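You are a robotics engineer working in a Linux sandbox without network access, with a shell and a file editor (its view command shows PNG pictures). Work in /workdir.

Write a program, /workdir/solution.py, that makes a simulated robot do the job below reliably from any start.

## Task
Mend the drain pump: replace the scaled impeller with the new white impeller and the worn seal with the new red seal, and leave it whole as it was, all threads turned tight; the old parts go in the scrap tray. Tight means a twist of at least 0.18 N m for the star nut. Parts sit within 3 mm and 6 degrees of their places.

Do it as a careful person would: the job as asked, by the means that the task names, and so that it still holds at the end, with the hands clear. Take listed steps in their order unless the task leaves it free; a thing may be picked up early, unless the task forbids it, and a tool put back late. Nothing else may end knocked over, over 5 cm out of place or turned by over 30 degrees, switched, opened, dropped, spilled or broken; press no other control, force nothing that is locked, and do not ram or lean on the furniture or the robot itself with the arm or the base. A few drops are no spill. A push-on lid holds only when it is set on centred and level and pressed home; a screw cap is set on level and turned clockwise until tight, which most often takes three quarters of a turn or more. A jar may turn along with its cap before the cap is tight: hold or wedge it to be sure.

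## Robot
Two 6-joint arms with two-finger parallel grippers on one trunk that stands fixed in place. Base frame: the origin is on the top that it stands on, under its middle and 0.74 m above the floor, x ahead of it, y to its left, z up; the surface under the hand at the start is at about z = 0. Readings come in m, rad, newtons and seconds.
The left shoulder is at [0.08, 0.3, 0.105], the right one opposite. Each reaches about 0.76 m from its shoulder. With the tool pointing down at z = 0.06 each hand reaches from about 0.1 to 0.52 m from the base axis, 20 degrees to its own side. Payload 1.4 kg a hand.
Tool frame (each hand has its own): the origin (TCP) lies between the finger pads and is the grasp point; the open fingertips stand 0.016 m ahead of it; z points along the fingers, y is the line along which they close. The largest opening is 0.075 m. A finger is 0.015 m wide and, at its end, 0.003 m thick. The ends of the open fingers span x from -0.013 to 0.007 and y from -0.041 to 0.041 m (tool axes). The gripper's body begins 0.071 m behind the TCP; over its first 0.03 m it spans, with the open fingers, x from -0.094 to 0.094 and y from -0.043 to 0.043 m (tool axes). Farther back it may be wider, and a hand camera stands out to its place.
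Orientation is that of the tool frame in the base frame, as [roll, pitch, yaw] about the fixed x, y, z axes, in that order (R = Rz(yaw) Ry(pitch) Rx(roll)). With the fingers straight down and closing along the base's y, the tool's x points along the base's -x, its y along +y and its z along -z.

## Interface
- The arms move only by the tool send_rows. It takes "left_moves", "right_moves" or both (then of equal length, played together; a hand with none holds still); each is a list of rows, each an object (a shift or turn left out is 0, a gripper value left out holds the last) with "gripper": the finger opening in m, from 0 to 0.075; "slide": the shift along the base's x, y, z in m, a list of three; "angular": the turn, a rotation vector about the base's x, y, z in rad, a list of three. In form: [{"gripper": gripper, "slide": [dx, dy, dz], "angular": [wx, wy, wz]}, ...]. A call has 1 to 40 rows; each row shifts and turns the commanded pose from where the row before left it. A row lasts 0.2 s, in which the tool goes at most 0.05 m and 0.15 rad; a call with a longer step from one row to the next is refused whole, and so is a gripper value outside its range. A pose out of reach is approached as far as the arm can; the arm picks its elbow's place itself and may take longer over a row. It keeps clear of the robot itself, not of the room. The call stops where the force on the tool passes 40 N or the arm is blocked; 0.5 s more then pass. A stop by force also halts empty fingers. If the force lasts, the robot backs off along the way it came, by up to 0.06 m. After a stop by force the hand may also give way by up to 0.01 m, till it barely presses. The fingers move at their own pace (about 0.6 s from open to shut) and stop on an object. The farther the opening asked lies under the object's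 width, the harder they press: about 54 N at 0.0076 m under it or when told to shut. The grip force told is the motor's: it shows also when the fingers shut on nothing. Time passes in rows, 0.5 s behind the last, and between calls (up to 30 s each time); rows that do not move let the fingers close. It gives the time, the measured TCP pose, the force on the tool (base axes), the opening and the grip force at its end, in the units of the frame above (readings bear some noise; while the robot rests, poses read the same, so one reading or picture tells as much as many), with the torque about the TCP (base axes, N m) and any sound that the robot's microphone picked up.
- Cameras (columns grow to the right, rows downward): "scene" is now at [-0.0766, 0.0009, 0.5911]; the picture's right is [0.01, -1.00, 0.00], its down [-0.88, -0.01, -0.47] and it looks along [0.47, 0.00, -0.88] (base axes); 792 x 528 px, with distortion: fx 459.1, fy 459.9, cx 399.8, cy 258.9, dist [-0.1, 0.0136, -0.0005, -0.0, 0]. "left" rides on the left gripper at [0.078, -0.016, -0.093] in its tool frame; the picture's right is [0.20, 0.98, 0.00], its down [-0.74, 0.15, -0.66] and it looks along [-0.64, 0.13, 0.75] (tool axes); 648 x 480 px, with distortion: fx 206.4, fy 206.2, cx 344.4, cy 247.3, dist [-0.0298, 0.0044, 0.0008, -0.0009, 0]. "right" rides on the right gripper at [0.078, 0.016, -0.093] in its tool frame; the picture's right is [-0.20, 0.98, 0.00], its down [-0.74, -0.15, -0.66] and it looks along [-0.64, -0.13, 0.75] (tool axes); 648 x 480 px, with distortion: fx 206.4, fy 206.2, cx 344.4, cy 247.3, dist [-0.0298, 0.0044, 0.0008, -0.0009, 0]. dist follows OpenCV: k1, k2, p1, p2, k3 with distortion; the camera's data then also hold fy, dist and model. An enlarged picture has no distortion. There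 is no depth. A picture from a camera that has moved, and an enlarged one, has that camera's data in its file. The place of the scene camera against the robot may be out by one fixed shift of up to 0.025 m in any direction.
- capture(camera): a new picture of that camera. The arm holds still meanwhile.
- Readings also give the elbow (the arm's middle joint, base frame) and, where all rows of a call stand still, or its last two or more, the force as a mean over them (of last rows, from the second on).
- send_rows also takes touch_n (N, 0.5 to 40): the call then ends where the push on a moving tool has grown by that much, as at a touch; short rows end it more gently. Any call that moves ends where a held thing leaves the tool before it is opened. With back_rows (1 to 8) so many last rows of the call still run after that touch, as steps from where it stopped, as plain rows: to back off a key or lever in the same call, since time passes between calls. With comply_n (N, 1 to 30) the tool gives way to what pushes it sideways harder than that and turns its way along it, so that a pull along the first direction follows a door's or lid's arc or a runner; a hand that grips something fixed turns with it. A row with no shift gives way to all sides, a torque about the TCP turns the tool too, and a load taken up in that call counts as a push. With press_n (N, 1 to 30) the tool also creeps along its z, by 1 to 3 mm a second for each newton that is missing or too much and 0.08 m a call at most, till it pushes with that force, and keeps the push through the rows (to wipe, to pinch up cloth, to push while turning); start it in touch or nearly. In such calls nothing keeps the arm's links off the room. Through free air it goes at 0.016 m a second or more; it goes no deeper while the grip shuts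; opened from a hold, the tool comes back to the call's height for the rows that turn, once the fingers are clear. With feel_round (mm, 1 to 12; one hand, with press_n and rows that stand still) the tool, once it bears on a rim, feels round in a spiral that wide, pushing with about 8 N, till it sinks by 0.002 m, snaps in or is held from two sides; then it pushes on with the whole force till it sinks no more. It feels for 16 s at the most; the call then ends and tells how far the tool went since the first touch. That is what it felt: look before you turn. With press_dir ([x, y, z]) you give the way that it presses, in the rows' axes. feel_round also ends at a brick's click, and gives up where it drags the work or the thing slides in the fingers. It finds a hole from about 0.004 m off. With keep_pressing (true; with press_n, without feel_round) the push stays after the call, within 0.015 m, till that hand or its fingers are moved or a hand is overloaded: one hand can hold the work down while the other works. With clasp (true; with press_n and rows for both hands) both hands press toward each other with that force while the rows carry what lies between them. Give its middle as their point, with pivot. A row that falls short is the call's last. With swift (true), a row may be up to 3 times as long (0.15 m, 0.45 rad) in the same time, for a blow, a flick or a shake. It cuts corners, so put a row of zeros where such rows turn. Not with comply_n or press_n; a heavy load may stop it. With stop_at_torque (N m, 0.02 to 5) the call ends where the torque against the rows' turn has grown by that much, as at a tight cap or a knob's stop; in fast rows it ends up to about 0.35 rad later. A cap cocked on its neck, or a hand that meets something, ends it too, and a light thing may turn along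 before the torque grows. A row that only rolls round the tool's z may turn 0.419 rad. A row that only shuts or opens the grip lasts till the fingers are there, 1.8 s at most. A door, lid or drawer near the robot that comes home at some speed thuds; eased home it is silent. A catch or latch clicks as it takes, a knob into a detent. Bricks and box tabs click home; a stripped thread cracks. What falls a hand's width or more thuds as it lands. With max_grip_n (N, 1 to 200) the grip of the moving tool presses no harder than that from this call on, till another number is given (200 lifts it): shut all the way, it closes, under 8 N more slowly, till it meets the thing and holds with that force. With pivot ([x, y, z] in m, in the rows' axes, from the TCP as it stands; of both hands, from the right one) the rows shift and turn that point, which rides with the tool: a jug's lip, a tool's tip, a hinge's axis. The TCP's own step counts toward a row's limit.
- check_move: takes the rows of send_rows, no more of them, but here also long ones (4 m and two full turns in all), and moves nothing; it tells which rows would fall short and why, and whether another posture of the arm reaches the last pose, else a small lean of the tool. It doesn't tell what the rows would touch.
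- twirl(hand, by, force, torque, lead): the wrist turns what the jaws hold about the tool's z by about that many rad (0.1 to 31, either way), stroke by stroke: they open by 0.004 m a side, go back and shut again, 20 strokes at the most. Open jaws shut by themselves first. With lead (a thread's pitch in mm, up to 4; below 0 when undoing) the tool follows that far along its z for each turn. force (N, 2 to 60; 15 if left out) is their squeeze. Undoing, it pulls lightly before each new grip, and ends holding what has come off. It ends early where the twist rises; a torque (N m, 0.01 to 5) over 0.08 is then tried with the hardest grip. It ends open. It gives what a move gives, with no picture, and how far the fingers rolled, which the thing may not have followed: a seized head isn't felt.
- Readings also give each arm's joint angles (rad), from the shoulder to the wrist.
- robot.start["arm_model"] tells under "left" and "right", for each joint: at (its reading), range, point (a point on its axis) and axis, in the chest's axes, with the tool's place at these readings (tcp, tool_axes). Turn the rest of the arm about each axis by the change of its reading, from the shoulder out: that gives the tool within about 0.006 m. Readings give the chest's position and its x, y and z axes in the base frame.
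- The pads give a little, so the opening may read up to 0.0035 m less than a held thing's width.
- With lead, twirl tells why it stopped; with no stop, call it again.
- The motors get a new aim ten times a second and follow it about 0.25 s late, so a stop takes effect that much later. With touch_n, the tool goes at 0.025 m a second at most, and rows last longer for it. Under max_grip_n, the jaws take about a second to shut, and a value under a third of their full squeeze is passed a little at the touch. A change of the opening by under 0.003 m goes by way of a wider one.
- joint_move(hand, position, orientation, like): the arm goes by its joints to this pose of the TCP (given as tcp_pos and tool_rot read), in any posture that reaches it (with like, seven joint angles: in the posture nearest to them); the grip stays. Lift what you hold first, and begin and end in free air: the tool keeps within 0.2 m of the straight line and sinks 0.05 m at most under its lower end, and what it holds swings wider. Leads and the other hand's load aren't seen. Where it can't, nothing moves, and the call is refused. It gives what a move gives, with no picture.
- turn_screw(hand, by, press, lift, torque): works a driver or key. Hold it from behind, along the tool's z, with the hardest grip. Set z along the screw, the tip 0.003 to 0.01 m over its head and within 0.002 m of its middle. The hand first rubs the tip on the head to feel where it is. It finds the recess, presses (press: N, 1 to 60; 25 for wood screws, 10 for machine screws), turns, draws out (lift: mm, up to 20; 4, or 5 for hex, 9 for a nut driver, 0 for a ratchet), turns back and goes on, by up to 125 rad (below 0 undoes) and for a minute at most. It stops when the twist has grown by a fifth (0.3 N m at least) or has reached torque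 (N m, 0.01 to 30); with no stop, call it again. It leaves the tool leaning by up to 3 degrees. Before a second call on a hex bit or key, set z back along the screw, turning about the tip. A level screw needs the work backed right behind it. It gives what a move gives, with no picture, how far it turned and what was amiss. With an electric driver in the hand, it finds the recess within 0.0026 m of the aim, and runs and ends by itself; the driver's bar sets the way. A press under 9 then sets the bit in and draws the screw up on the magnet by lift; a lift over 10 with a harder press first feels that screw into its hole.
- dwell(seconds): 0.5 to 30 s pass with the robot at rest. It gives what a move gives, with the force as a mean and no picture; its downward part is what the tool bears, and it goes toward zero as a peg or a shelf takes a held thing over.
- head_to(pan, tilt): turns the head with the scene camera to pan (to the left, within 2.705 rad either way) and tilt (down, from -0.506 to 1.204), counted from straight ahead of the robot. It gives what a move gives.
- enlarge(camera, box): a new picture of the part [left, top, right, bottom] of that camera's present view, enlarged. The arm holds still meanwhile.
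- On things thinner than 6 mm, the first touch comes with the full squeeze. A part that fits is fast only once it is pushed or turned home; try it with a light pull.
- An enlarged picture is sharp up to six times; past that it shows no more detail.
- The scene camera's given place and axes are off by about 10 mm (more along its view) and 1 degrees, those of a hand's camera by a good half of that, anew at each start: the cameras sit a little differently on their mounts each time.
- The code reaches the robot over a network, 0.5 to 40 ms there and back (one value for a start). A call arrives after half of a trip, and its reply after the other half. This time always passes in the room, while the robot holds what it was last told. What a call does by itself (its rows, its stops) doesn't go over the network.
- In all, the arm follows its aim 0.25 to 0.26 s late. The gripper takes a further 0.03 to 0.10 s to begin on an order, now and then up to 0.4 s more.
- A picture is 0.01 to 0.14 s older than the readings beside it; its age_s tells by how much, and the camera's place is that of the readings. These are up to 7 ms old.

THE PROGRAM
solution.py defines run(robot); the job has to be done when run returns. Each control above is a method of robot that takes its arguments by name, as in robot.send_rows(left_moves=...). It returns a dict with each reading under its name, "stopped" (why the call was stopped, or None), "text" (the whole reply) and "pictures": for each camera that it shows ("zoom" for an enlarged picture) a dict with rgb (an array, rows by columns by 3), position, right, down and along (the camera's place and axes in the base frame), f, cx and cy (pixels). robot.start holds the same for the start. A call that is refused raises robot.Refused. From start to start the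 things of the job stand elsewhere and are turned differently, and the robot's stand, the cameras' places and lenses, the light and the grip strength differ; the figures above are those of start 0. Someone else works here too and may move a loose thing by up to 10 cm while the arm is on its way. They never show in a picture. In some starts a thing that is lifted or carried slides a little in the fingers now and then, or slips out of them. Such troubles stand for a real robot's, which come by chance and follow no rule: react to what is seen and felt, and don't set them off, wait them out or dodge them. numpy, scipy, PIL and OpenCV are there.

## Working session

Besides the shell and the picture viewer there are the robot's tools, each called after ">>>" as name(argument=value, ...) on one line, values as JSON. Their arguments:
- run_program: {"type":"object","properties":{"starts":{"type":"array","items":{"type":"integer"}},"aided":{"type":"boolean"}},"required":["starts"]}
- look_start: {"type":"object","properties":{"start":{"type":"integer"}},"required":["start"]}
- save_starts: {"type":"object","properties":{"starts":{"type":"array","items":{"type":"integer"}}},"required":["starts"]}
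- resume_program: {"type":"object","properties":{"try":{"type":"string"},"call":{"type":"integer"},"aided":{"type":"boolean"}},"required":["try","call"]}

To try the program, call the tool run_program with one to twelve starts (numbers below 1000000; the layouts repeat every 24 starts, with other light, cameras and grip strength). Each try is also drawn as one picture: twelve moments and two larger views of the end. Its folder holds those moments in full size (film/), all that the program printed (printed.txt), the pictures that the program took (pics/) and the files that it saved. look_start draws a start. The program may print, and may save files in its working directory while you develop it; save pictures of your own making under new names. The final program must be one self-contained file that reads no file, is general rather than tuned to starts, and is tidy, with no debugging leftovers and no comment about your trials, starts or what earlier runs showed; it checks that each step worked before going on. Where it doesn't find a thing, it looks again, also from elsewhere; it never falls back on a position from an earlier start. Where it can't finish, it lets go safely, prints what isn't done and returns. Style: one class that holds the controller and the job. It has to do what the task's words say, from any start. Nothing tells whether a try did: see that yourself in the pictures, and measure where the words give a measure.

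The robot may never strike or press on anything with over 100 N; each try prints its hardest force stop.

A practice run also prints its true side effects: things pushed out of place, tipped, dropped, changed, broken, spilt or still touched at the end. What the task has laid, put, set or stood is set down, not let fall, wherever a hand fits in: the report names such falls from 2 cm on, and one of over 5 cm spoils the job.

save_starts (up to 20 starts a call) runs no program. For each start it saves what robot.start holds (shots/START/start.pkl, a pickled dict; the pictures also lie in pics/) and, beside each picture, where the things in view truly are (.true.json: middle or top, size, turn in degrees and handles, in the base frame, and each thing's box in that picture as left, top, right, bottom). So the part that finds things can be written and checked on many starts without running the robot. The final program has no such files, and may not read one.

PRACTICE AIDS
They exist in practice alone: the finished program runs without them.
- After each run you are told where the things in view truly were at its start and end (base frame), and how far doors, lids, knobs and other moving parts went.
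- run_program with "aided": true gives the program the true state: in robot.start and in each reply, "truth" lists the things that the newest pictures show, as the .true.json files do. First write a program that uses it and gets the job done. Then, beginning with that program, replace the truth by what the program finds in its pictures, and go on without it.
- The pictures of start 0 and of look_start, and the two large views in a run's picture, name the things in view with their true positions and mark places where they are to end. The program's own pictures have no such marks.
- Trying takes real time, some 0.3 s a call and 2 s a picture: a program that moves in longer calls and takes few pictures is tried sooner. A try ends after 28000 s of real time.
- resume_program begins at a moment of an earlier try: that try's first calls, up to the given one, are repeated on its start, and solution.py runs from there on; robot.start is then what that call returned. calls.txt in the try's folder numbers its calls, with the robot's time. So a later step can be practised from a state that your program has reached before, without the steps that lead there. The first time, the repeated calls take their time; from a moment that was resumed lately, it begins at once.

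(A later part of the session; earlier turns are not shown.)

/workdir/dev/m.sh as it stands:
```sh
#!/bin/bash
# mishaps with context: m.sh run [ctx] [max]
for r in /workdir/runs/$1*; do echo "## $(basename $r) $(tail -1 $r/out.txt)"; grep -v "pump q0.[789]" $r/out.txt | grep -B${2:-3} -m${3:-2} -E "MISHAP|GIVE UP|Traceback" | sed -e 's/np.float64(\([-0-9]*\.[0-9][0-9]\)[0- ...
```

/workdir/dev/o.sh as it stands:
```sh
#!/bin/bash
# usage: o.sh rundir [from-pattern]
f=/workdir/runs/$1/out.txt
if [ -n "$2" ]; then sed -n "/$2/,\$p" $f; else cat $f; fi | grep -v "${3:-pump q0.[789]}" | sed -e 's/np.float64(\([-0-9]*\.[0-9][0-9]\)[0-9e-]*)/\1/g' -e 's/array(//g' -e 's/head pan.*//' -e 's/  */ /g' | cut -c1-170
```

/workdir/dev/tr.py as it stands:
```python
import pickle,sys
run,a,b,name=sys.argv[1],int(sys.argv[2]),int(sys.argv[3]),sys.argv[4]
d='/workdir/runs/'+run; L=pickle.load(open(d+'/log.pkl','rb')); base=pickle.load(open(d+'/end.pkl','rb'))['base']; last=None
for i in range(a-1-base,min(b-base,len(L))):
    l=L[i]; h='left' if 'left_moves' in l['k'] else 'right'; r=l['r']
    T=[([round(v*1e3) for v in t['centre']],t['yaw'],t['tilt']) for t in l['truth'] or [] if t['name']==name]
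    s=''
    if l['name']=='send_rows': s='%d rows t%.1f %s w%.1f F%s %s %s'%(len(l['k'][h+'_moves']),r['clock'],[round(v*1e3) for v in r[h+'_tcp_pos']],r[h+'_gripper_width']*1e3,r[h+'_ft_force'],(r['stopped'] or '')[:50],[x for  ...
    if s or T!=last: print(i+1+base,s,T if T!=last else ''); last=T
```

>>> run_program(starts=[24,25,31,40,41,42,43,44,45,46], aided=true)

```text
start 24: the program ran to its end; ended at 1132 s after 758 calls; force stops 0; side effects: none; picture: runs/017_start24/film.png
truly, at the start (base frame, m): white impeller middle [0.254, -0.384, 0.027], turned 33.0 degrees; red seal middle [0.315, -0.257, 0.021], turned -66.0 degrees; pump housing middle [0.167, 0.0, 0.091], turned -90.0 degrees; clamp ring middle [0.2, 0.0, 0.097], turned -90.0 degrees; star nut middle [0.243, 0.0, 0.105], turned -90.0 degrees; star nut middle [0.156, 0.05, 0.105], turned -90.0 degrees; star nut middle [0.156, -0.05, 0.105], turned -90.0 degrees; scrap top [0.262, 0.326, 0.004], turned -112.0 degrees; scrap tray middle [0.262, 0.326, 0.015], turned -112.0 degrees; spares block middle [0.302, -0.228, 0.011], turned -66.0 degrees; bench meter middle [0.49, -0.46, 0.045], turned -90.0 degrees; second bench meter range knob middle [0.363, -0.521, 0.05], turned to 0.0 degrees (shut 0.0, open 180.0); pump leaflet middle [0.486, 0.123, 0.133], turned -83.0 degrees
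truly, at the end (base frame, m): red seal middle [0.185, 0.0, 0.058], turned -75.0 degrees; pump housing middle [0.167, 0.0, 0.091], turned -90.0 degrees; clamp ring middle [0.199, 0.0, 0.097], turned -90.0 degrees; star nut middle [0.243, 0.0, 0.105], turned 5.0 degrees; star nut middle [0.156, 0.05, 0.105], turned 6.0 degrees; star nut middle [0.156, -0.05, 0.105], turned -42.0 degrees; scaled impeller middle [0.242, 0.297, 0.031], turned -22.0 degrees; worn seal middle [0.271, 0.354, 0.007], turned -41.0 degrees; scrap top [0.258, 0.329, 0.004], turned -112.0 degrees; second bench meter range knob middle [0.363, -0.521, 0.05], turned to 0.0 degrees (shut 0.0, open 180.0); scrap tray middle [0.258, 0.329, 0.015], turned -112.0 degrees; bench meter middle [0.49, -0.46, 0.045], turned -90.0 degrees; spares block middle [0.302, -0.227, 0.011], turned -66.0 degrees; door lock middle [0.135, -0.895, 0.01], turned -82.0 degrees; notebook middle [0.505, -0.744, 0.007], turned -95.0 degrees
truly, parts that move: second bench meter range knob turns from 0 (shut) to 180 (open) degrees: 0 at the start, 0 to 0 on the way, 0 at the end

start 25: the program ran to its end; ended at 1070 s after 708 calls; force stops 0; side effects: none; picture: runs/017_start25/film.png
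truly, at the start (base frame, m): white impeller middle [0.279, -0.328, 0.027], turned 86.0 degrees; red seal middle [0.188, -0.499, 0.021], turned -57.0 degrees; pump housing middle [0.167, -0.15, 0.091], turned -90.0 degrees; clamp ring middle [0.2, -0.15, 0.097], turned -90.0 degrees; star nut middle [0.243, -0.15, 0.105], turned -90.0 degrees; star nut middle [0.156, -0.1, 0.105], turned -90.0 degrees; star nut middle [0.156, -0.2, 0.105], turned -90.0 degrees; scrap top [0.236, 0.103, 0.004], turned -79.0 degrees; spares block middle [0.17, -0.472, 0.011], turned -57.0 degrees; pump leaflet middle [0.45, -0.07, 0.133], turned -94.0 degrees; scrap tray middle [0.236, 0.103, 0.015], turned -79.0 degrees; bench meter middle [0.49, -0.61, 0.045], turned -90.0 degrees; second bench meter range knob middle [0.363, -0.671, 0.05], turned to 0.0 degrees (shut 0.0, open 180.0)
truly, at the end (base frame, m): red seal middle [0.184, -0.149, 0.058], turned 1.0 degrees; pump housing middle [0.167, -0.15, 0.091], turned -90.0 degrees; clamp ring middle [0.199, -0.15, 0.097], turned -90.0 degrees; star nut middle [0.243, -0.15, 0.105], turned 4.0 degrees; star nut middle [0.156, -0.1, 0.105], turned -7.0 degrees; star nut middle [0.156, -0.2, 0.105], turned -94.0 degrees; scaled impeller middle [0.233, 0.139, 0.031], turned -71.0 degrees; worn seal middle [0.244, 0.073, 0.007], turned -32.0 degrees; scrap top [0.236, 0.103, 0.004], turned -79.0 degrees; spares block middle [0.171, -0.471, 0.011], turned -57.0 degrees; second bench meter range knob middle [0.363, -0.671, 0.05], turned to 0.0 degrees (shut 0.0, open 180.0); bench meter middle [0.49, -0.61, 0.045], turned -90.0 degrees; scrap tray middle [0.236, 0.103, 0.015], turned -79.0 degrees
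truly, parts that move: second bench meter range knob turns from 0 (shut) to 180 (open) degrees: 0 at the start, 0 to 0 on the way, 0 at the end

start 31: the program ran to its end; ended at 1056 s after 687 calls; force stops 0; side effects: none; picture: runs/017_start31/film.png
truly, at the start (base frame, m): white impeller middle [0.182, -0.186, 0.027], turned -109.0 degrees; red seal middle [0.112, -0.076, 0.021], turned -121.0 degrees; pump housing middle [0.167, 0.15, 0.091], turned -90.0 degrees; clamp ring middle [0.2, 0.15, 0.097], turned -90.0 degrees; star nut middle [0.243, 0.15, 0.105], turned -90.0 degrees; star nut middle [0.156, 0.2, 0.105], turned -90.0 degrees; star nut middle [0.156, 0.1, 0.105], turned -90.0 degrees; scrap top [0.217, 0.376, 0.004], turned -75.0 degrees; second bench meter range knob middle [0.363, -0.371, 0.05], turned to 0.0 degrees (shut 0.0, open 180.0); bench meter middle [0.49, -0.31, 0.045], turned -90.0 degrees; scrap tray middle [0.217, 0.376, 0.015], turned -75.0 degrees; pump leaflet middle [0.462, 0.148, 0.133], turned -90.0 degrees; notebook middle [0.505, -0.594, 0.007], turned -95.0 degrees; spares block middle [0.128, -0.049, 0.011], turned -121.0 degrees
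truly, at the end (base frame, m): red seal middle [0.185, 0.15, 0.058], turned -34.0 degrees; pump housing middle [0.167, 0.15, 0.091], turned -90.0 degrees; clamp ring middle [0.2, 0.15, 0.097], turned -90.0 degrees; star nut middle [0.243, 0.15, 0.105], turned -18.0 degrees; star nut middle [0.156, 0.2, 0.105], turned -86.0 degrees; star nut middle [0.156, 0.1, 0.105], turned -35.0 degrees; scaled impeller middle [0.208, 0.417, 0.031], turned 0.0 degrees; worn seal middle [0.226, 0.352, 0.007], turned -77.0 degrees; scrap top [0.215, 0.381, 0.004], turned -75.0 degrees; scrap tray middle [0.215, 0.381, 0.015], turned -75.0 degrees; second bench meter range knob middle [0.363, -0.371, 0.05], turned to 0.0 degrees (shut 0.0, open 180.0); door lock middle [0.135, -0.745, 0.01], turned -82.0 degrees; notebook middle [0.505, -0.594, 0.007], turned -95.0 degrees; bench meter middle [0.49, -0.31, 0.045], turned -90.0 degrees; brown mailer left inner wall middle [0.097, -0.86, 0.002], turned to 0.0 degrees (shut 90.0, open 0.0); brown mailer left wall top middle [0.097, -0.894, 0.002], turned to 0.0 degrees (shut 90.0, open 0.0)
truly, parts that move: second bench meter range knob turns from 0 (shut) to 180 (open) degrees: 0 at the start, 0 to 0 on the way, 0 at the end; brown mailer left inner wall turns from 90 (shut) to 0 (open) degrees: 0 at the start, 0 to 0 on the way, 0 at the end; brown mailer left wall top turns from 90 (shut) to 0 (open) degrees: 0 at the start, 0 to 0 on the way, 0 at the end

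start 40: the program ran to its end; ended at 1104 s after 724 calls; force stops 0; side effects: none; picture: runs/017_start40/film.png
truly, at the start (base frame, m): white impeller middle [0.337, -0.19, 0.027], turned 72.0 degrees; red seal middle [0.174, -0.225, 0.021], turned -115.0 degrees; pump housing middle [0.167, 0.05, 0.091], turned -90.0 degrees; clamp ring middle [0.2, 0.05, 0.097], turned -90.0 degrees; star nut middle [0.243, 0.05, 0.105], turned -90.0 degrees; star nut middle [0.156, 0.1, 0.105], turned -90.0 degrees; star nut middle [0.156, 0.0, 0.105], turned -90.0 degrees; scrap top [0.278, 0.341, 0.004], turned -72.0 degrees; scrap tray middle [0.278, 0.341, 0.015], turned -72.0 degrees; bench meter middle [0.49, -0.41, 0.045], turned -90.0 degrees; second bench meter range knob middle [0.363, -0.471, 0.05], turned to 0.0 degrees (shut 0.0, open 180.0); spares block middle [0.188, -0.196, 0.011], turned -115.0 degrees; pump leaflet middle [0.502, -0.004, 0.133], turned -85.0 degrees; notebook middle [0.505, -0.694, 0.007], turned -95.0 degrees
truly, at the end (base frame, m): red seal middle [0.185, 0.05, 0.058], turned -77.0 degrees; pump housing middle [0.166, 0.051, 0.091], turned -90.0 degrees; clamp ring middle [0.199, 0.05, 0.097], turned -90.0 degrees; star nut middle [0.243, 0.05, 0.105], turned -44.0 degrees; star nut middle [0.156, 0.1, 0.105], turned -32.0 degrees; star nut middle [0.156, 0.0, 0.105], turned -36.0 degrees; scaled impeller middle [0.269, 0.38, 0.031], turned -6.0 degrees; worn seal middle [0.29, 0.315, 0.007], turned -84.0 degrees; scrap top [0.278, 0.346, 0.004], turned -72.0 degrees; second bench meter range knob middle [0.363, -0.471, 0.05], turned to 0.0 degrees (shut 0.0, open 180.0); scrap tray middle [0.278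, 0.346, 0.015], turned -72.0 degrees; bench meter middle [0.49, -0.41, 0.045], turned -90.0 degrees; spares block middle [0.188, -0.196, 0.011], turned -116.0 degrees; door lock middle [0.135, -0.845, 0.01], turned -82.0 degrees; notebook middle [0.505, -0.694, 0.007], turned -95.0 degrees
truly, parts that move: second bench meter range knob turns from 0 (shut) to 180 (open) degrees: 0 at the start, 0 to 0 on the way, 0 at the end

start 41: the program ran to its end; ended at 1136 s after 764 calls; force stops 0; side effects: none; picture: runs/017_start41/film.png
truly, at the start (base frame, m): white impeller middle [0.281, -0.17, 0.027], turned 27.0 degrees; red seal middle [0.225, -0.313, 0.021], turned -89.0 degrees; pump housing middle [0.167, -0.05, 0.091], turned -90.0 degrees; clamp ring middle [0.2, -0.05, 0.097], turned -90.0 degrees; star nut middle [0.243, -0.05, 0.105], turned -90.0 degrees; star nut middle [0.156, 0.0, 0.105], turned -90.0 degrees; star nut middle [0.156, -0.1, 0.105], turned -90.0 degrees; worn seal middle [0.185, -0.05, 0.058], turned -90.0 degrees; scrap top [0.22, 0.195, 0.004], turned -123.0 degrees; spares block middle [0.225, -0.281, 0.011], turned -89.0 degrees; scrap tray middle [0.22, 0.195, 0.015], turned -123.0 degrees; pump leaflet middle [0.492, -0.125, 0.133], turned -97.0 degrees; second bench meter range knob middle [0.363, -0.571, 0.05], turned to 0.0 degrees (shut 0.0, open 180.0); bench meter middle [0.49, -0.51, 0.045], turned -90.0 degrees
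truly, at the end (base frame, m): red seal middle [0.185, -0.05, 0.058], turned -31.0 degrees; pump housing middle [0.167, -0.05, 0.091], turned -90.0 degrees; clamp ring middle [0.2, -0.051, 0.097], turned -90.0 degrees; star nut middle [0.243, -0.05, 0.105], turned -40.0 degrees; star nut middle [0.156, 0.0, 0.105], turned -85.0 degrees; star nut middle [0.156, -0.1, 0.105], turned -87.0 degrees; scaled impeller middle [0.205, 0.164, 0.031], turned -65.0 degrees; worn seal middle [0.24, 0.218, 0.007], turned -121.0 degrees; scrap top [0.219, 0.194, 0.004], turned -123.0 degrees; second bench meter range knob middle [0.363, -0.571, 0.05], turned to 0.0 degrees (shut 0.0, open 180.0); spares block middle [0.225, -0.281, 0.011], turned -90.0 degrees; bench meter middle [0.49, -0.51, 0.045], turned -90.0 degrees; scrap tray middle [0.219, 0.194, 0.015], turned -123.0 degrees
truly, parts that move: second bench meter range knob turns from 0 (shut) to 180 (open) degrees: 0 at the start, 0 to 0 on the way, 0 at the end

start 42: the program ran to its end; ended at 1057 s after 693 calls; force stops 0; side effects: none; picture: runs/017_start42/film.png
truly, at the start (base frame, m): white impeller middle [0.228, -0.15, 0.027], turned -4.0 degrees; red seal middle [0.123, -0.086, 0.021], turned -109.0 degrees; pump housing middle [0.167, 0.15, 0.091], turned -90.0 degrees; clamp ring middle [0.2, 0.15, 0.097], turned -90.0 degrees; star nut middle [0.243, 0.15, 0.105], turned -90.0 degrees; star nut middle [0.156, 0.2, 0.105], turned -90.0 degrees; star nut middle [0.156, 0.1, 0.105], turned -90.0 degrees; worn seal middle [0.185, 0.15, 0.058], turned -90.0 degrees; scrap top [0.149, 0.489, 0.004], turned -69.0 degrees; second bench meter range knob middle [0.363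, -0.371, 0.05], turned to 0.0 degrees (shut 0.0, open 180.0); bench meter middle [0.49, -0.31, 0.045], turned -90.0 degrees; pump leaflet middle [0.435, 0.156, 0.133], turned -100.0 degrees; scrap tray middle [0.149, 0.489, 0.015], turned -69.0 degrees; notebook middle [0.505, -0.594, 0.007], turned -95.0 degrees; spares block middle [0.133, -0.056, 0.011], turned -109.0 degrees
truly, at the end (base frame, m): red seal middle [0.186, 0.149, 0.058], turned -21.0 degrees; pump housing middle [0.167, 0.151, 0.091], turned -90.0 degrees; clamp ring middle [0.2, 0.15, 0.097], turned -90.0 degrees; star nut middle [0.243, 0.15, 0.105], turned -46.0 degrees; star nut middle [0.156, 0.2, 0.105], turned -42.0 degrees; star nut middle [0.156, 0.1, 0.105], turned -51.0 degrees; worn seal middle [0.158, 0.467, 0.007], turned -23.0 degrees; scrap top [0.144, 0.492, 0.004], turned -70.0 degrees; scrap tray middle [0.144, 0.492, 0.015], turned -70.0 degrees; second bench meter range knob middle [0.363, -0.371, 0.05], turned to 0.0 degrees (shut 0.0, open 180.0); door lock middle [0.135, -0.745, 0.01], turned -82.0 degrees; notebook middle [0.505, -0.594, 0.007], turned -95.0 degrees; bench meter middle [0.49, -0.31, 0.045], turned -90.0 degrees; brown mailer left inner wall middle [0.097, -0.86, 0.002], turned to 0.0 degrees (shut 90.0, open 0.0); pump leaflet middle [0.435, 0.156, 0.133], turned -100.0 degrees; brown mailer left wall top middle [0.097, -0.894, 0.002], turned to 0.0 degrees (shut 90.0, open 0.0)
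truly, parts that move: second bench meter range knob turns from 0 (shut) to 180 (open) degrees: 0 at the start, 0 to 0 on the way, 0 at the end; brown mailer left inner wall turns from 90 (shut) to 0 (open) degrees: 0 at the start, 0 to 0 on the way, 0 at the end; brown mailer left wall top turns from 90 (shut) to 0 (open) degrees: 0 at the start, 0 to 0 on the way, 0 at the end

start 43: the program ran to its end; ended at 715 s after 380 calls; force stops 0; side effects: dp old impeller was dropped, not set down; picture: runs/017_start43/film.png
truly, at the start (base frame, m): white impeller middle [0.314, -0.096, 0.027], turned -84.0 degrees; red seal middle [0.118, -0.159, 0.021], turned -68.0 degrees; pump housing middle [0.167, 0.1, 0.091], turned -90.0 degrees; clamp ring middle [0.2, 0.1, 0.097], turned -90.0 degrees; star nut middle [0.243, 0.1, 0.105], turned -90.0 degrees; star nut middle [0.156, 0.15, 0.105], turned -90.0 degrees; star nut middle [0.156, 0.05, 0.105], turned -90.0 degrees; scrap top [0.235, 0.35, 0.004], turned -106.0 degrees; bench meter middle [0.49, -0.36, 0.045], turned -90.0 degrees; second bench meter range knob middle [0.363, -0.421, 0.05], turned to 0.0 degrees (shut 0.0, open 180.0); pump leaflet middle [0.484, 0.11, 0.133], turned -94.0 degrees; scrap tray middle [0.235, 0.35, 0.015], turned -106.0 degrees; spares block middle [0.107, -0.129, 0.011], turned -68.0 degrees; notebook middle [0.505, -0.644, 0.007], turned -95.0 degrees
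truly, at the end (base frame, m): white impeller middle [0.314, -0.096, 0.027], turned -84.0 degrees; red seal middle [0.118, -0.159, 0.021], turned -68.0 degrees; pump housing middle [0.316, 0.518, 0.031], turned 82.0 degrees; clamp ring middle [0.109, 0.579, 0.009], turned 53.0 degrees; star nut middle [0.22, -0.089, 0.013], turned 105.0 degrees; star nut middle [0.321, 0.21, 0.013], turned -68.0 degrees; scaled impeller middle [0.249, -0.06, 0.016], turned -118.0 degrees; worn seal middle [0.243, 0.381, 0.007], turned -63.0 degrees; scrap top [0.233, 0.355, 0.004], turned -106.0 degrees; second bench meter range knob middle [0.363, -0.421, 0.05], turned to 0.0 degrees (shut 0.0, open 180.0); door lock middle [0.135, -0.795, 0.01], turned -82.0 degrees; bench meter middle [0.49, -0.36, 0.045], turned -90.0 degrees; notebook middle [0.505, -0.644, 0.007], turned -95.0 degrees; scrap tray middle [0.233, 0.355, 0.015], turned -106.0 degrees; spares block middle [0.107, -0.129, 0.011], turned -68.0 degrees; brown mailer left inner wall middle [0.097, -0.91, 0.002], turned to 0.0 degrees (shut 90.0, open 0.0)
truly, parts that move: second bench meter range knob turns from 0 (shut) to 180 (open) degrees: 0 at the start, 0 to 0 on the way, 0 at the end; brown mailer left inner wall turns from 90 (shut) to 0 (open) degrees: 0 at the start, 0 to 0 on the way, 0 at the end
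Stopped because the left arm was stopped: out of reach. Not done: scrap the scaled impeller, fit the white impeller, fit the red seal, fit the housing, fit the clamp ring, screw on the first nut, screw on the second nut, screw on the third nut, tighten the first nut, tighten the second nut, tighten the third nut, clear the hands.
The hand could not be cleared: the left arm was stopped: out of reach.

start 44: the program ran to its end; ended at 1142 s after 758 calls; force stops 0; side effects: none; picture: runs/017_start44/film.png
truly, at the start (base frame, m): white impeller middle [0.276, 0.155, 0.027], turned -97.0 degrees; red seal middle [0.168, -0.179, 0.021], turned -87.0 degrees; pump housing middle [0.167, 0.15, 0.091], turned -90.0 degrees; clamp ring middle [0.2, 0.15, 0.097], turned -90.0 degrees; star nut middle [0.243, 0.15, 0.105], turned -90.0 degrees; star nut middle [0.156, 0.2, 0.105], turned -90.0 degrees; star nut middle [0.156, 0.1, 0.105], turned -90.0 degrees; scrap top [0.135, 0.499, 0.004], turned -60.0 degrees; second bench meter range knob middle [0.363, -0.371, 0.05], turned to 0.0 degrees (shut 0.0, open 180.0); bench meter middle [0.49, -0.31, 0.045], turned -90.0 degrees; pump leaflet middle [0.454, 0.129, 0.133], turned -97.0 degrees; spares block middle [0.166, -0.147, 0.011], turned -87.0 degrees; scrap tray middle [0.135, 0.499, 0.015], turned -60.0 degrees; notebook middle [0.505, -0.594, 0.007], turned -95.0 degrees
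truly, at the end (base frame, m): white impeller middle [0.185, 0.149, 0.053], turned -139.0 degrees; red seal middle [0.185, 0.15, 0.058], turned -29.0 degrees; pump housing middle [0.167, 0.15, 0.091], turned -90.0 degrees; clamp ring middle [0.2, 0.149, 0.097], turned -90.0 degrees; star nut middle [0.243, 0.15, 0.105], turned -72.0 degrees; star nut middle [0.156, 0.2, 0.105], turned -69.0 degrees; star nut middle [0.156, 0.1, 0.105], turned -95.0 degrees; scaled impeller middle [0.113, 0.534, 0.031], turned 35.0 degrees; scrap top [0.13, 0.502, 0.004], turned -60.0 degrees; scrap tray middle [0.13, 0.502, 0.015], turned -60.0 degrees; second bench meter range knob middle [0.363, -0.371, 0.05], turned to 0.0 degrees (shut 0.0, open 180.0); door lock middle [0.135, -0.745, 0.01], turned -82.0 degrees; notebook middle [0.505, -0.594, 0.007], turned -95.0 degrees; bench meter middle [0.49, -0.31, 0.045], turned -90.0 degrees; spares block middle [0.166, -0.147, 0.011], turned -87.0 degrees; brown mailer left inner wall middle [0.097, -0.86, 0.002], turned to 0.0 degrees (shut 90.0, open 0.0)
truly, parts that move: second bench meter range knob turns from 0 (shut) to 180 (open) degrees: 0 at the start, 0 to 0 on the way, 0 at the end; brown mailer left inner wall turns from 90 (shut) to 0 (open) degrees: 0 at the start, 0 to 0 on the way, 0 at the end

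start 45: the program ran to its end; ended at 1096 s after 720 calls; force stops 0; side effects: none; picture: runs/017_start45/film.png
truly, at the start (base frame, m): white impeller middle [0.198, -0.01, 0.027], turned 51.0 degrees; red seal middle [0.144, -0.167, 0.021], turned -104.0 degrees; pump housing middle [0.167, 0.15, 0.091], turned -90.0 degrees; clamp ring middle [0.2, 0.15, 0.097], turned -90.0 degrees; star nut middle [0.243, 0.15, 0.105], turned -90.0 degrees; star nut middle [0.156, 0.2, 0.105], turned -90.0 degrees; star nut middle [0.156, 0.1, 0.105], turned -90.0 degrees; scrap top [0.222, 0.382, 0.004], turned -95.0 degrees; second bench meter range knob middle [0.363, -0.371, 0.05], turned to 0.0 degrees (shut 0.0, open 180.0); bench meter middle [0.49, -0.31, 0.045], turned -90.0 degrees; scrap tray middle [0.222, 0.382, 0.015], turned -95.0 degrees; pump leaflet middle [0.456, 0.199, 0.133], turned -83.0 degrees; spares block middle [0.152, -0.136, 0.011], turned -104.0 degrees; notebook middle [0.505, -0.594, 0.007], turned -95.0 degrees
truly, at the end (base frame, m): red seal middle [0.185, 0.151, 0.058], turned 90.0 degrees; pump housing middle [0.167, 0.15, 0.091], turned -91.0 degrees; clamp ring middle [0.2, 0.15, 0.097], turned -90.0 degrees; star nut middle [0.243, 0.15, 0.105], turned -60.0 degrees; star nut middle [0.156, 0.2, 0.105], turned -38.0 degrees; star nut middle [0.156, 0.1, 0.105], turned -41.0 degrees; scaled impeller middle [0.218, 0.355, 0.031], turned 34.0 degrees; worn seal middle [0.225, 0.414, 0.007], turned -46.0 degrees; scrap top [0.218, 0.387, 0.004], turned -94.0 degrees; scrap tray middle [0.218, 0.387, 0.015], turned -94.0 degrees; second bench meter range knob middle [0.363, -0.371, 0.05], turned to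 0.0 degrees (shut 0.0, open 180.0); door lock middle [0.135, -0.745, 0.01], turned -82.0 degrees; notebook middle [0.505, -0.594, 0.007], turned -95.0 degrees; brown mailer left inner wall middle [0.097, -0.86, 0.002], turned to 0.0 degrees (shut 90.0, open 0.0); bench meter middle [0.49, -0.31, 0.045], turned -90.0 degrees; pump leaflet middle [0.456, 0.199, 0.133], turned -83.0 degrees
truly, parts that move: second bench meter range knob turns from 0 (shut) to 180 (open) degrees: 0 at the start, 0 to 0 on the way, 0 at the end; brown mailer left inner wall turns from 90 (shut) to 0 (open) degrees: 0 at the start, 0 to 0 on the way, 0 at the end

start 46: the program ran to its end; ended at 1067 s after 725 calls; force stops 0; side effects: none; picture: runs/017_start46/film.png
truly, at the start (base frame, m): white impeller middle [0.004, -0.147, 0.027], turned 3.0 degrees; red seal middle [0.115, -0.498, 0.021], turned -97.0 degrees; pump housing middle [0.167, -0.15, 0.091], turned -90.0 degrees; clamp ring middle [0.2, -0.15, 0.097], turned -90.0 degrees; star nut middle [0.243, -0.15, 0.105], turned -90.0 degrees; star nut middle [0.156, -0.1, 0.105], turned -90.0 degrees; star nut middle [0.156, -0.2, 0.105], turned -90.0 degrees; scrap top [0.226, 0.083, 0.004], turned -66.0 degrees; pump leaflet middle [0.437, -0.118, 0.133], turned -90.0 degrees; spares block middle [0.118, -0.466, 0.011], turned -97.0 degrees; scrap tray middle [0.226, 0.083, 0.015], turned -66.0 degrees; bench meter middle [0.49, -0.61, 0.045], turned -90.0 degrees; second bench meter range knob middle [0.363, -0.671, 0.05], turned to 0.0 degrees (shut 0.0, open 180.0)
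truly, at the end (base frame, m): red seal middle [0.185, -0.15, 0.058], turned -7.0 degrees; pump housing middle [0.166, -0.15, 0.091], turned -90.0 degrees; clamp ring middle [0.178, -0.137, 0.097], turned 30.0 degrees; star nut middle [0.243, -0.15, 0.105], turned -53.0 degrees; star nut middle [0.156, -0.1, 0.105], turned -44.0 degrees; star nut middle [0.156, -0.2, 0.105], turned -66.0 degrees; scaled impeller middle [0.213, 0.116, 0.031], turned -176.0 degrees; worn seal middle [0.238, 0.054, 0.007], turned 0.0 degrees; scrap top [0.227, 0.083, 0.004], turned -66.0 degrees; spares block middle [0.118, -0.465, 0.011], turned -96.0 degrees; second bench meter range knob middle [0.363, -0.671, 0.05], turned to 0.0 degrees (shut 0.0, open 180.0); bench meter middle [0.49, -0.61, 0.045], turned -90.0 degrees
truly, parts that move: second bench meter range knob turns from 0 (shut) to 180 (open) degrees: 0 at the start, 0 to 0 on the way, 0 at the end
```

```bash
cd /workdir; dev/o.sh 017_start43 "scrap the scaled" | head -70; dev/m.sh 017 2 3 | cut -c1-170 | grep -v start43 | head -70
```

```text
280/500 ===== scrap the scaled impeller
281/500 plan scaled impeller left -16.4 [ 0. 0. 0.]
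288/517 held q0.87 moved [-0.5 -0.2 0.5 -0.1 0.5 0.5]
290/520 short stopped in row 9 (left hand): the held thing left the tool; the commanded pose is now the measured one stopped in row 9 (left hand): the held thing left the
290/520 MISHAP LookupError('a part slipped out of the fingers') 
293/523 relocate scaled impeller 0.00 None
294/523 search scaled impeller 0.30409968 [ 403.2 300.2 1. ]
296/527 search scaled impeller 0.2206693 [369. 31.2 -0.4]
298/531 search scaled impeller 0.25009856 [297.5 526.9 -0.3]
300/536 search scaled impeller 0.20501113 [ 376. 288.4 0.3]
302/543 search scaled impeller 0.2003972 [441.1 48.8 -5. ]
304/548 search scaled impeller 0.1354083 [347.8 -51. -1.4]
305/553 short out of reach 
306/554 short out of reach 
307/556 short out of reach 
307/556 MISHAP LookupError('the left arm was stopped: out of reach') 
310/558 relocate scaled impeller 0.00 None
311/558 search scaled impeller 0.2122594 [ 336.1 504.8 1.2]
313/565 search scaled impeller 0.00 None
315/569 search scaled impeller 0.22680925 [ 297.7 526.4 0.4]
317/574 search scaled impeller 0.24238026 [ 280.9 525.7 2.3]
319/581 search scaled impeller 0.1263161 [389.5 -64.4 3.6]
321/587 search scaled impeller 0.15119717 [338.7 96.8 -2.7]
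322/592 short out of reach 
323/593 short out of reach 
324/594 short out of reach 
324/594 MISHAP LookupError('the left arm was stopped: out of reach') 
327/597 relocate scaled impeller 0.00 None
328/597 search scaled impeller 0.20919506 [ 337. 504.7 1. ]
330/604 search scaled impeller 0.00 None
332/608 search scaled impeller 0.23660584 [ 308.5 544.8 7.3]
334/613 search scaled impeller 0.17891964 [283.6 529.7 -1.4]
336/620 search scaled impeller 0.19881237 [ 376.5 -344.5 -11. ]
338/625 search scaled impeller 0.15194662 [330.1 92.1 -4.2]
339/630 short out of reach 
340/631 short out of reach 
341/632 short out of reach 
341/632 MISHAP LookupError('the left arm was stopped: out of reach') 
344/635 relocate scaled impeller 0.00 None
345/635 search scaled impeller 0.2301963 [ 332.9 502.6 0.9]
347/642 search scaled impeller 0.16605626 [369.7 25.7 -1.4]
349/646 search scaled impeller 0.26668376 [ 311. 550. 4.6]
351/651 search scaled impeller 0.20371814 [ 375.4 292. 1.8]
353/658 search scaled impeller 0.14378008 [410.7 -26. 4.4]
355/663 search scaled impeller 0.16782607 [ 370.9 73.8 3.4]
356/668 short out of reach 
357/669 short out of reach 
358/670 short out of reach 
358/670 MISHAP LookupError('the left arm was stopped: out of reach') 
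361/673 relocate scaled impeller 0.00 None
362/673 search scaled impeller 0.19345021 [ 312.8 692.6 12.8]
364/680 search scaled impeller 0.00 None
366/684 search scaled impeller 0.22571203 [ 297.3 527.3 0. ]
368/689 search scaled impeller 0.2274746 [ 280.1 525.9 1.1]
370/696 search scaled impeller 0.18742308 [ 377.3 -349.9 -11.7]
372/701 search scaled impeller 0.1904324 [ 426.1 -100.5 -2. ]
373/706 short out of reach 
374/707 short out of reach 
375/709 short out of reach 
375/709 MISHAP LookupError('the left arm was stopped: out of reach') 
375/709 GIVE UP the left arm was stopped: out of reach
378/712 short out of reach 
379/714 short out of reach 
380/715 short out of reach 
380/715 END real 774
## 017_start24 758/1132 END real 1441
569/838 relocate second nut 0.8568156 [ 1.4 -0.2 -4.5]
571/841 standing q0.14 [-0.2 0.2 -0.3 0. -0.1 29.8]
571/841 MISHAP ('the second nut is not where it was') 
## 017_start25 708/1070 END real 1360
## 017_start31 687/1056 END real 1352
## 017_start40 724/1104 END real 1368
## 017_start41 764/1136 END real 1406
340/565 inserted white impeller aside 0.6 above 1.0 askew 0.8 [0.9, 1.4, 2.2]
345/569 fitted white impeller q0.46 aside 1.4 above 1.5 askew 2.4 TRUE [186, -50, 53] yaw 30.0 tilt 0
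345/569 MISHAP ('the white impeller does not sit in its seat') 
## 017_start42 693/1057 END real 1373
288/517 held q0.87 moved [-0.5 -0.2 0.5 -0.1 0.5 0.5]
290/520 short stopped in row 9 (left hand): the held thing left the tool; the commanded pose is now the measured one stopped in row 9 (left hand): the held thing left the
290/520 MISHAP ('a part slipped out of the fingers') 
--
306/554 short out of reach head pan, tilt: [0.429, 1.201]
307/556 short out of reach head pan, tilt: [0.429, 1.201]
307/556 MISHAP ('the left arm was stopped: out of reach') 
--
323/593 short out of reach head pan, tilt: [0.429, 1.201]
324/594 short out of reach head pan, tilt: [0.429, 1.201]
324/594 MISHAP ('the left arm was stopped: out of reach') 
## 017_start44 758/1142 END real 1475
448/674 relocate clamp ring 0.80015254 [ 1. 2.9 -1.1]
450/679 standing q0.03 [ 4.4 4.2 2. -0. -0. 2.1]
450/679 MISHAP ('the clamp ring is not where it was') 
## 017_start45 720/1096 END real 1420
## 017_start46 725/1067 END real 1392
```

```bash
cd /workdir; python3 dev/tr.py 017_start43 284 308 "scaled impeller"; python3 - <<'E'
import pickle
L=pickle.load(open('/workdir/runs/017_start43/log.pkl','rb'))
print(L[289]['r']['text'].split('head pan')[1])
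print([ [round(x*1e3) for x in r.get('slide',[0,0,0])] for r in L[289]['k']['left_moves']][:14])
for i in (304,305,306): print(L[i]['r']['text'].split('head pan')[1][:500]); print(L[i]['r']['left_joint angles'])
print([t for t in L[292]['truth'] if 'impeller' in t['name']])
E
dev/o.sh 017_start24 | awk -F/ '$1>=565 && $1<=585';  dev/o.sh 017_start44 | awk -F/ '$1>=445 && $1<=462'; dev/o.sh 017_start41 | awk -F/ '$1>=330 && $1<=375'; python3 dev/tr.py 017_start44 446 456 "clamp ring"; python3 dev/tr.py 017_start24 567 577 "star nut" | cut -c1-250
```

```text
284 5 rows t512.6 [180, 95, 89] w26.0 F[0.4, -1.3, 0.5]   [([185, 100, 53], -90.0, 0)]
286 1 rows t514.2 [180, 95, 89] w11.2 F[-0.8, -0.6, 0.4]   
287 11 rows t516.9 [181, 93, 125] w11.2 F[-0.4, 0.2, -1.9]   [([187, 98, 88], -90.0, 0)]
290 25 rows t519.6 [198, 137, 186] w0.0 F[0.2, -0.1, -0.5] stopped in row 9 (left hand): the held thing left   [([233, -40, 17], 144.0, 74)]
291 1 rows t520.5 [198, 137, 186] w30.0 F[0.8, 0.5, -0.2]   [([249, -60, 16], -118.0, 74)]
292 7 rows t522.9 [198, 137, 186] w74.8 F[0.0, 1.4, -0.2]   
295 10 rows t526.8 [176, 111, 188] w74.8 F[0.3, -0.2, 0.5]   
297 16 rows t530.9 [260, 279, 188] w74.8 F[0.8, 0.0, 0.6]   
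299 18 rows t536.0 [183, 460, 188] w74.8 F[0.5, 0.7, 0.9]   
300  []
301 25 rows t542.8 [328, 109, 189] w74.8 F[-0.3, 0.0, 0.2]   
302  [([249, -60, 16], -118.0, 74)]
303 20 rows t548.4 [27, 96, 187] w74.8 F[0.4, -0.2, 0.7]   
305 39 rows t553.2 [-149, 274, 185] w74.8 F[-1.7, -0.6, 0.9]   
306 24 rows t554.4 [-151, 274, 188] w74.8 F[0.3, 0.4, 0.0]   
307 24 rows t555.5 [-152, 273, 188] w74.8 F[1.1, 0.7, -1.6]   
308 1 rows t556.3 [-151, 274, 188] w74.8 F[0.0, -0.1, -0.3]   
, tilt: [0.429, 1.201]
stopped in row 9 (left hand): the held thing left the tool; the commanded pose is now the measured one
[[0, 0, 19], [0, 0, 19], [0, 0, 19], [2, 12, 0], [2, 12, 0], [5, 9, 0], [5, 9, 0], [8, 8, 0], [8, 8, 0], [8, 10, 0], [8, 10, 0], [8, 12, 0], [8, 12, 0], [7, 15, 0]]
, tilt: [0.429, 1.201]
[3.012, -0.284, 0.0, 1.813, 1.34, 1.581, 0.052]
, tilt: [0.429, 1.201]
[3.012, -0.279, 0.0, 1.801, 1.342, 1.578, 0.049]
, tilt: [0.429, 1.201]
[3.007, -0.278, 0.0, 1.799, 1.342, 1.574, 0.042]
[{'name': 'white impeller', 'centre': [0.314, -0.096, 0.027], 'size': [0.038, 0.038, 0.054], 'yaw': -84.0, 'tilt': 0, 'foot_top_z': [0.0, 0.054]}, {'name': 'scaled impeller', 'centre': [0.249, -0.06, 0.016], 'size': [0.038, 0.038, 0.054], 'yaw': -118.0, 'tilt': 74, 'foot_top_z': [-0.012, 0.045]}]
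565/832 nut q0.90 aside 0.2 above 0.6 askew 0.1 TRUE [243, 0, 105] yaw 22.0 tilt 0
566/834 ===== screw on the second nut
567/834 plan second nut right -3.6 [ 0. 0. 1.5]
569/838 relocate second nut 0.8568156 [ 1.4 -0.2 -4.5]
571/841 standing q0.14 [-0.2 0.2 -0.3 0. -0.1 29.8]
571/841 MISHAP LookupError('the second nut is not where it was') 
574/845 plan second nut right -3.7 [ 0. 0. 1.5]
576/850 relocate second nut 0.46635586 [ 32.2 69.7 2.9]
577/850 plan second nut right -83.8 [ 0. 0. 1.3]
579/856 relocate second nut 0.8932817 [-1.7 1.7 -3. ]
581/859 standing q0.80 [-1.5 0. 4.7 -0.4 -0.1 -2.5]
583/860 standing q0.89 [-0.3 -0.8 0.9 -0.1 0.1 -0.4]
445/666 fitted housing q0.82 aside 1.0 above -0.0 askew 0.4 TRUE [167, 150, 92] yaw -90.0 tilt 0
445/666 ===== fit the clamp ring
446/666 plan clamp ring left -16.0 [ 0. 0. -0.2]
448/674 relocate clamp ring 0.80015254 [ 1. 2.9 -1.1]
450/679 standing q0.03 [ 4.4 4.2 2. -0. -0. 2.1]
450/679 MISHAP LookupError('the clamp ring is not where it was') 
453/683 plan clamp ring left -16.0 [ 0. 0. -0.2]
455/687 relocate clamp ring 0.63649035 [-20.1 66.4 0.4]
456/687 plan clamp ring left -16.5 [ 0. 0. -0.5]
458/695 relocate clamp ring 0.8004677 [-0.3 0.1 0.5]
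460/700 standing q0.93 [ 0.1 1.1 0.6 1. -0.1 0.2]
462/702 standing q0.89 [-0.1 -0.7 -0. 1. -0.1 0.1]
340/565 held q0.81 moved [-0. 0.1 0.2 0.2 -0. 0.3]
340/565 inserted white impeller aside 0.6 above 1.0 askew 0.8 [0.9, 1.4, 2.2]
345/569 fitted white impeller q0.46 aside 1.4 above 1.5 askew 2.4 TRUE [186, -50, 53] yaw 30.0 tilt 0
345/569 MISHAP LookupError('the white impeller does not sit in its seat') 
348/573 plan white impeller right -29.8 [ 0. 0. 0.]
356/586 held q0.67 moved [-0.4 0.5 0.7 -0.4 0.3 29.8]
360/590 held q0.74 moved [ 0.1 0.1 0. 0.1 -0.1 -0. ]
360/590 line up 34.0 [-0.7 0.2 43.5 0. -0.1 -0. ]
363/592 held q0.78 moved [-0.1 -0.1 0.1 -0.1 0.1 0.1]
363/592 line up 34.0 [-0.5 -0.1 33.4 -0.1 0.1 -0. ]
446  [([364, 501, 9], -33.0, 0)]
447 25 rows t673.7 [355, 480, 94] w64.3 F[0.2, 0.1, -0.5]   
449 7 rows t678.6 [357, 483, 54] w64.3 F[0.3, 0.3, 0.2]   [([346, 566, 9], -42.0, 0)]
451 1 rows t679.7 [357, 483, 53] w75.0 F[0.2, -0.4, -0.2]   
452 13 rows t682.9 [357, 484, 178] w75.0 F[0.9, 0.3, 0.4]   
454 12 rows t687.3 [356, 484, 96] w63.9 F[-1.4, -0.2, 0.0]   
567  [([243, 0, 105], 22.0, 0), ([319, -101, 13], 56.0, 0), ([380, -187, 13], -121.0, 0)]
568 17 rows t838.5 [321, -108, 92] w40.3 F[0.4, 0.8, 0.0]   
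570 7 rows t841.2 [320, -106, 48] w40.3 F[-0.2, -0.7, -0.3]   [([243, 0, 105], 22.0, 0), ([350, -30, 13], 56.0, 0), ([380, -187, 13], -121.0, 0)]
572 1 rows t842.1 [321, -107, 48] w52.1 F[0.1, 1.2, 1.4]   
573 13 rows t845.4 [322, -107, 181] w74.9 F[1.3, 0.2, 0.3]   
575 11 rows t850.3 [321, -110, 90] w39.9 F[-1.2, 0.3, -0.3]   
```

```bash
cd /workdir; python3 dev/show.py 017_start43 293 294 296 302 w=700 cols=2 raw=1
```

```text
(no output)
```

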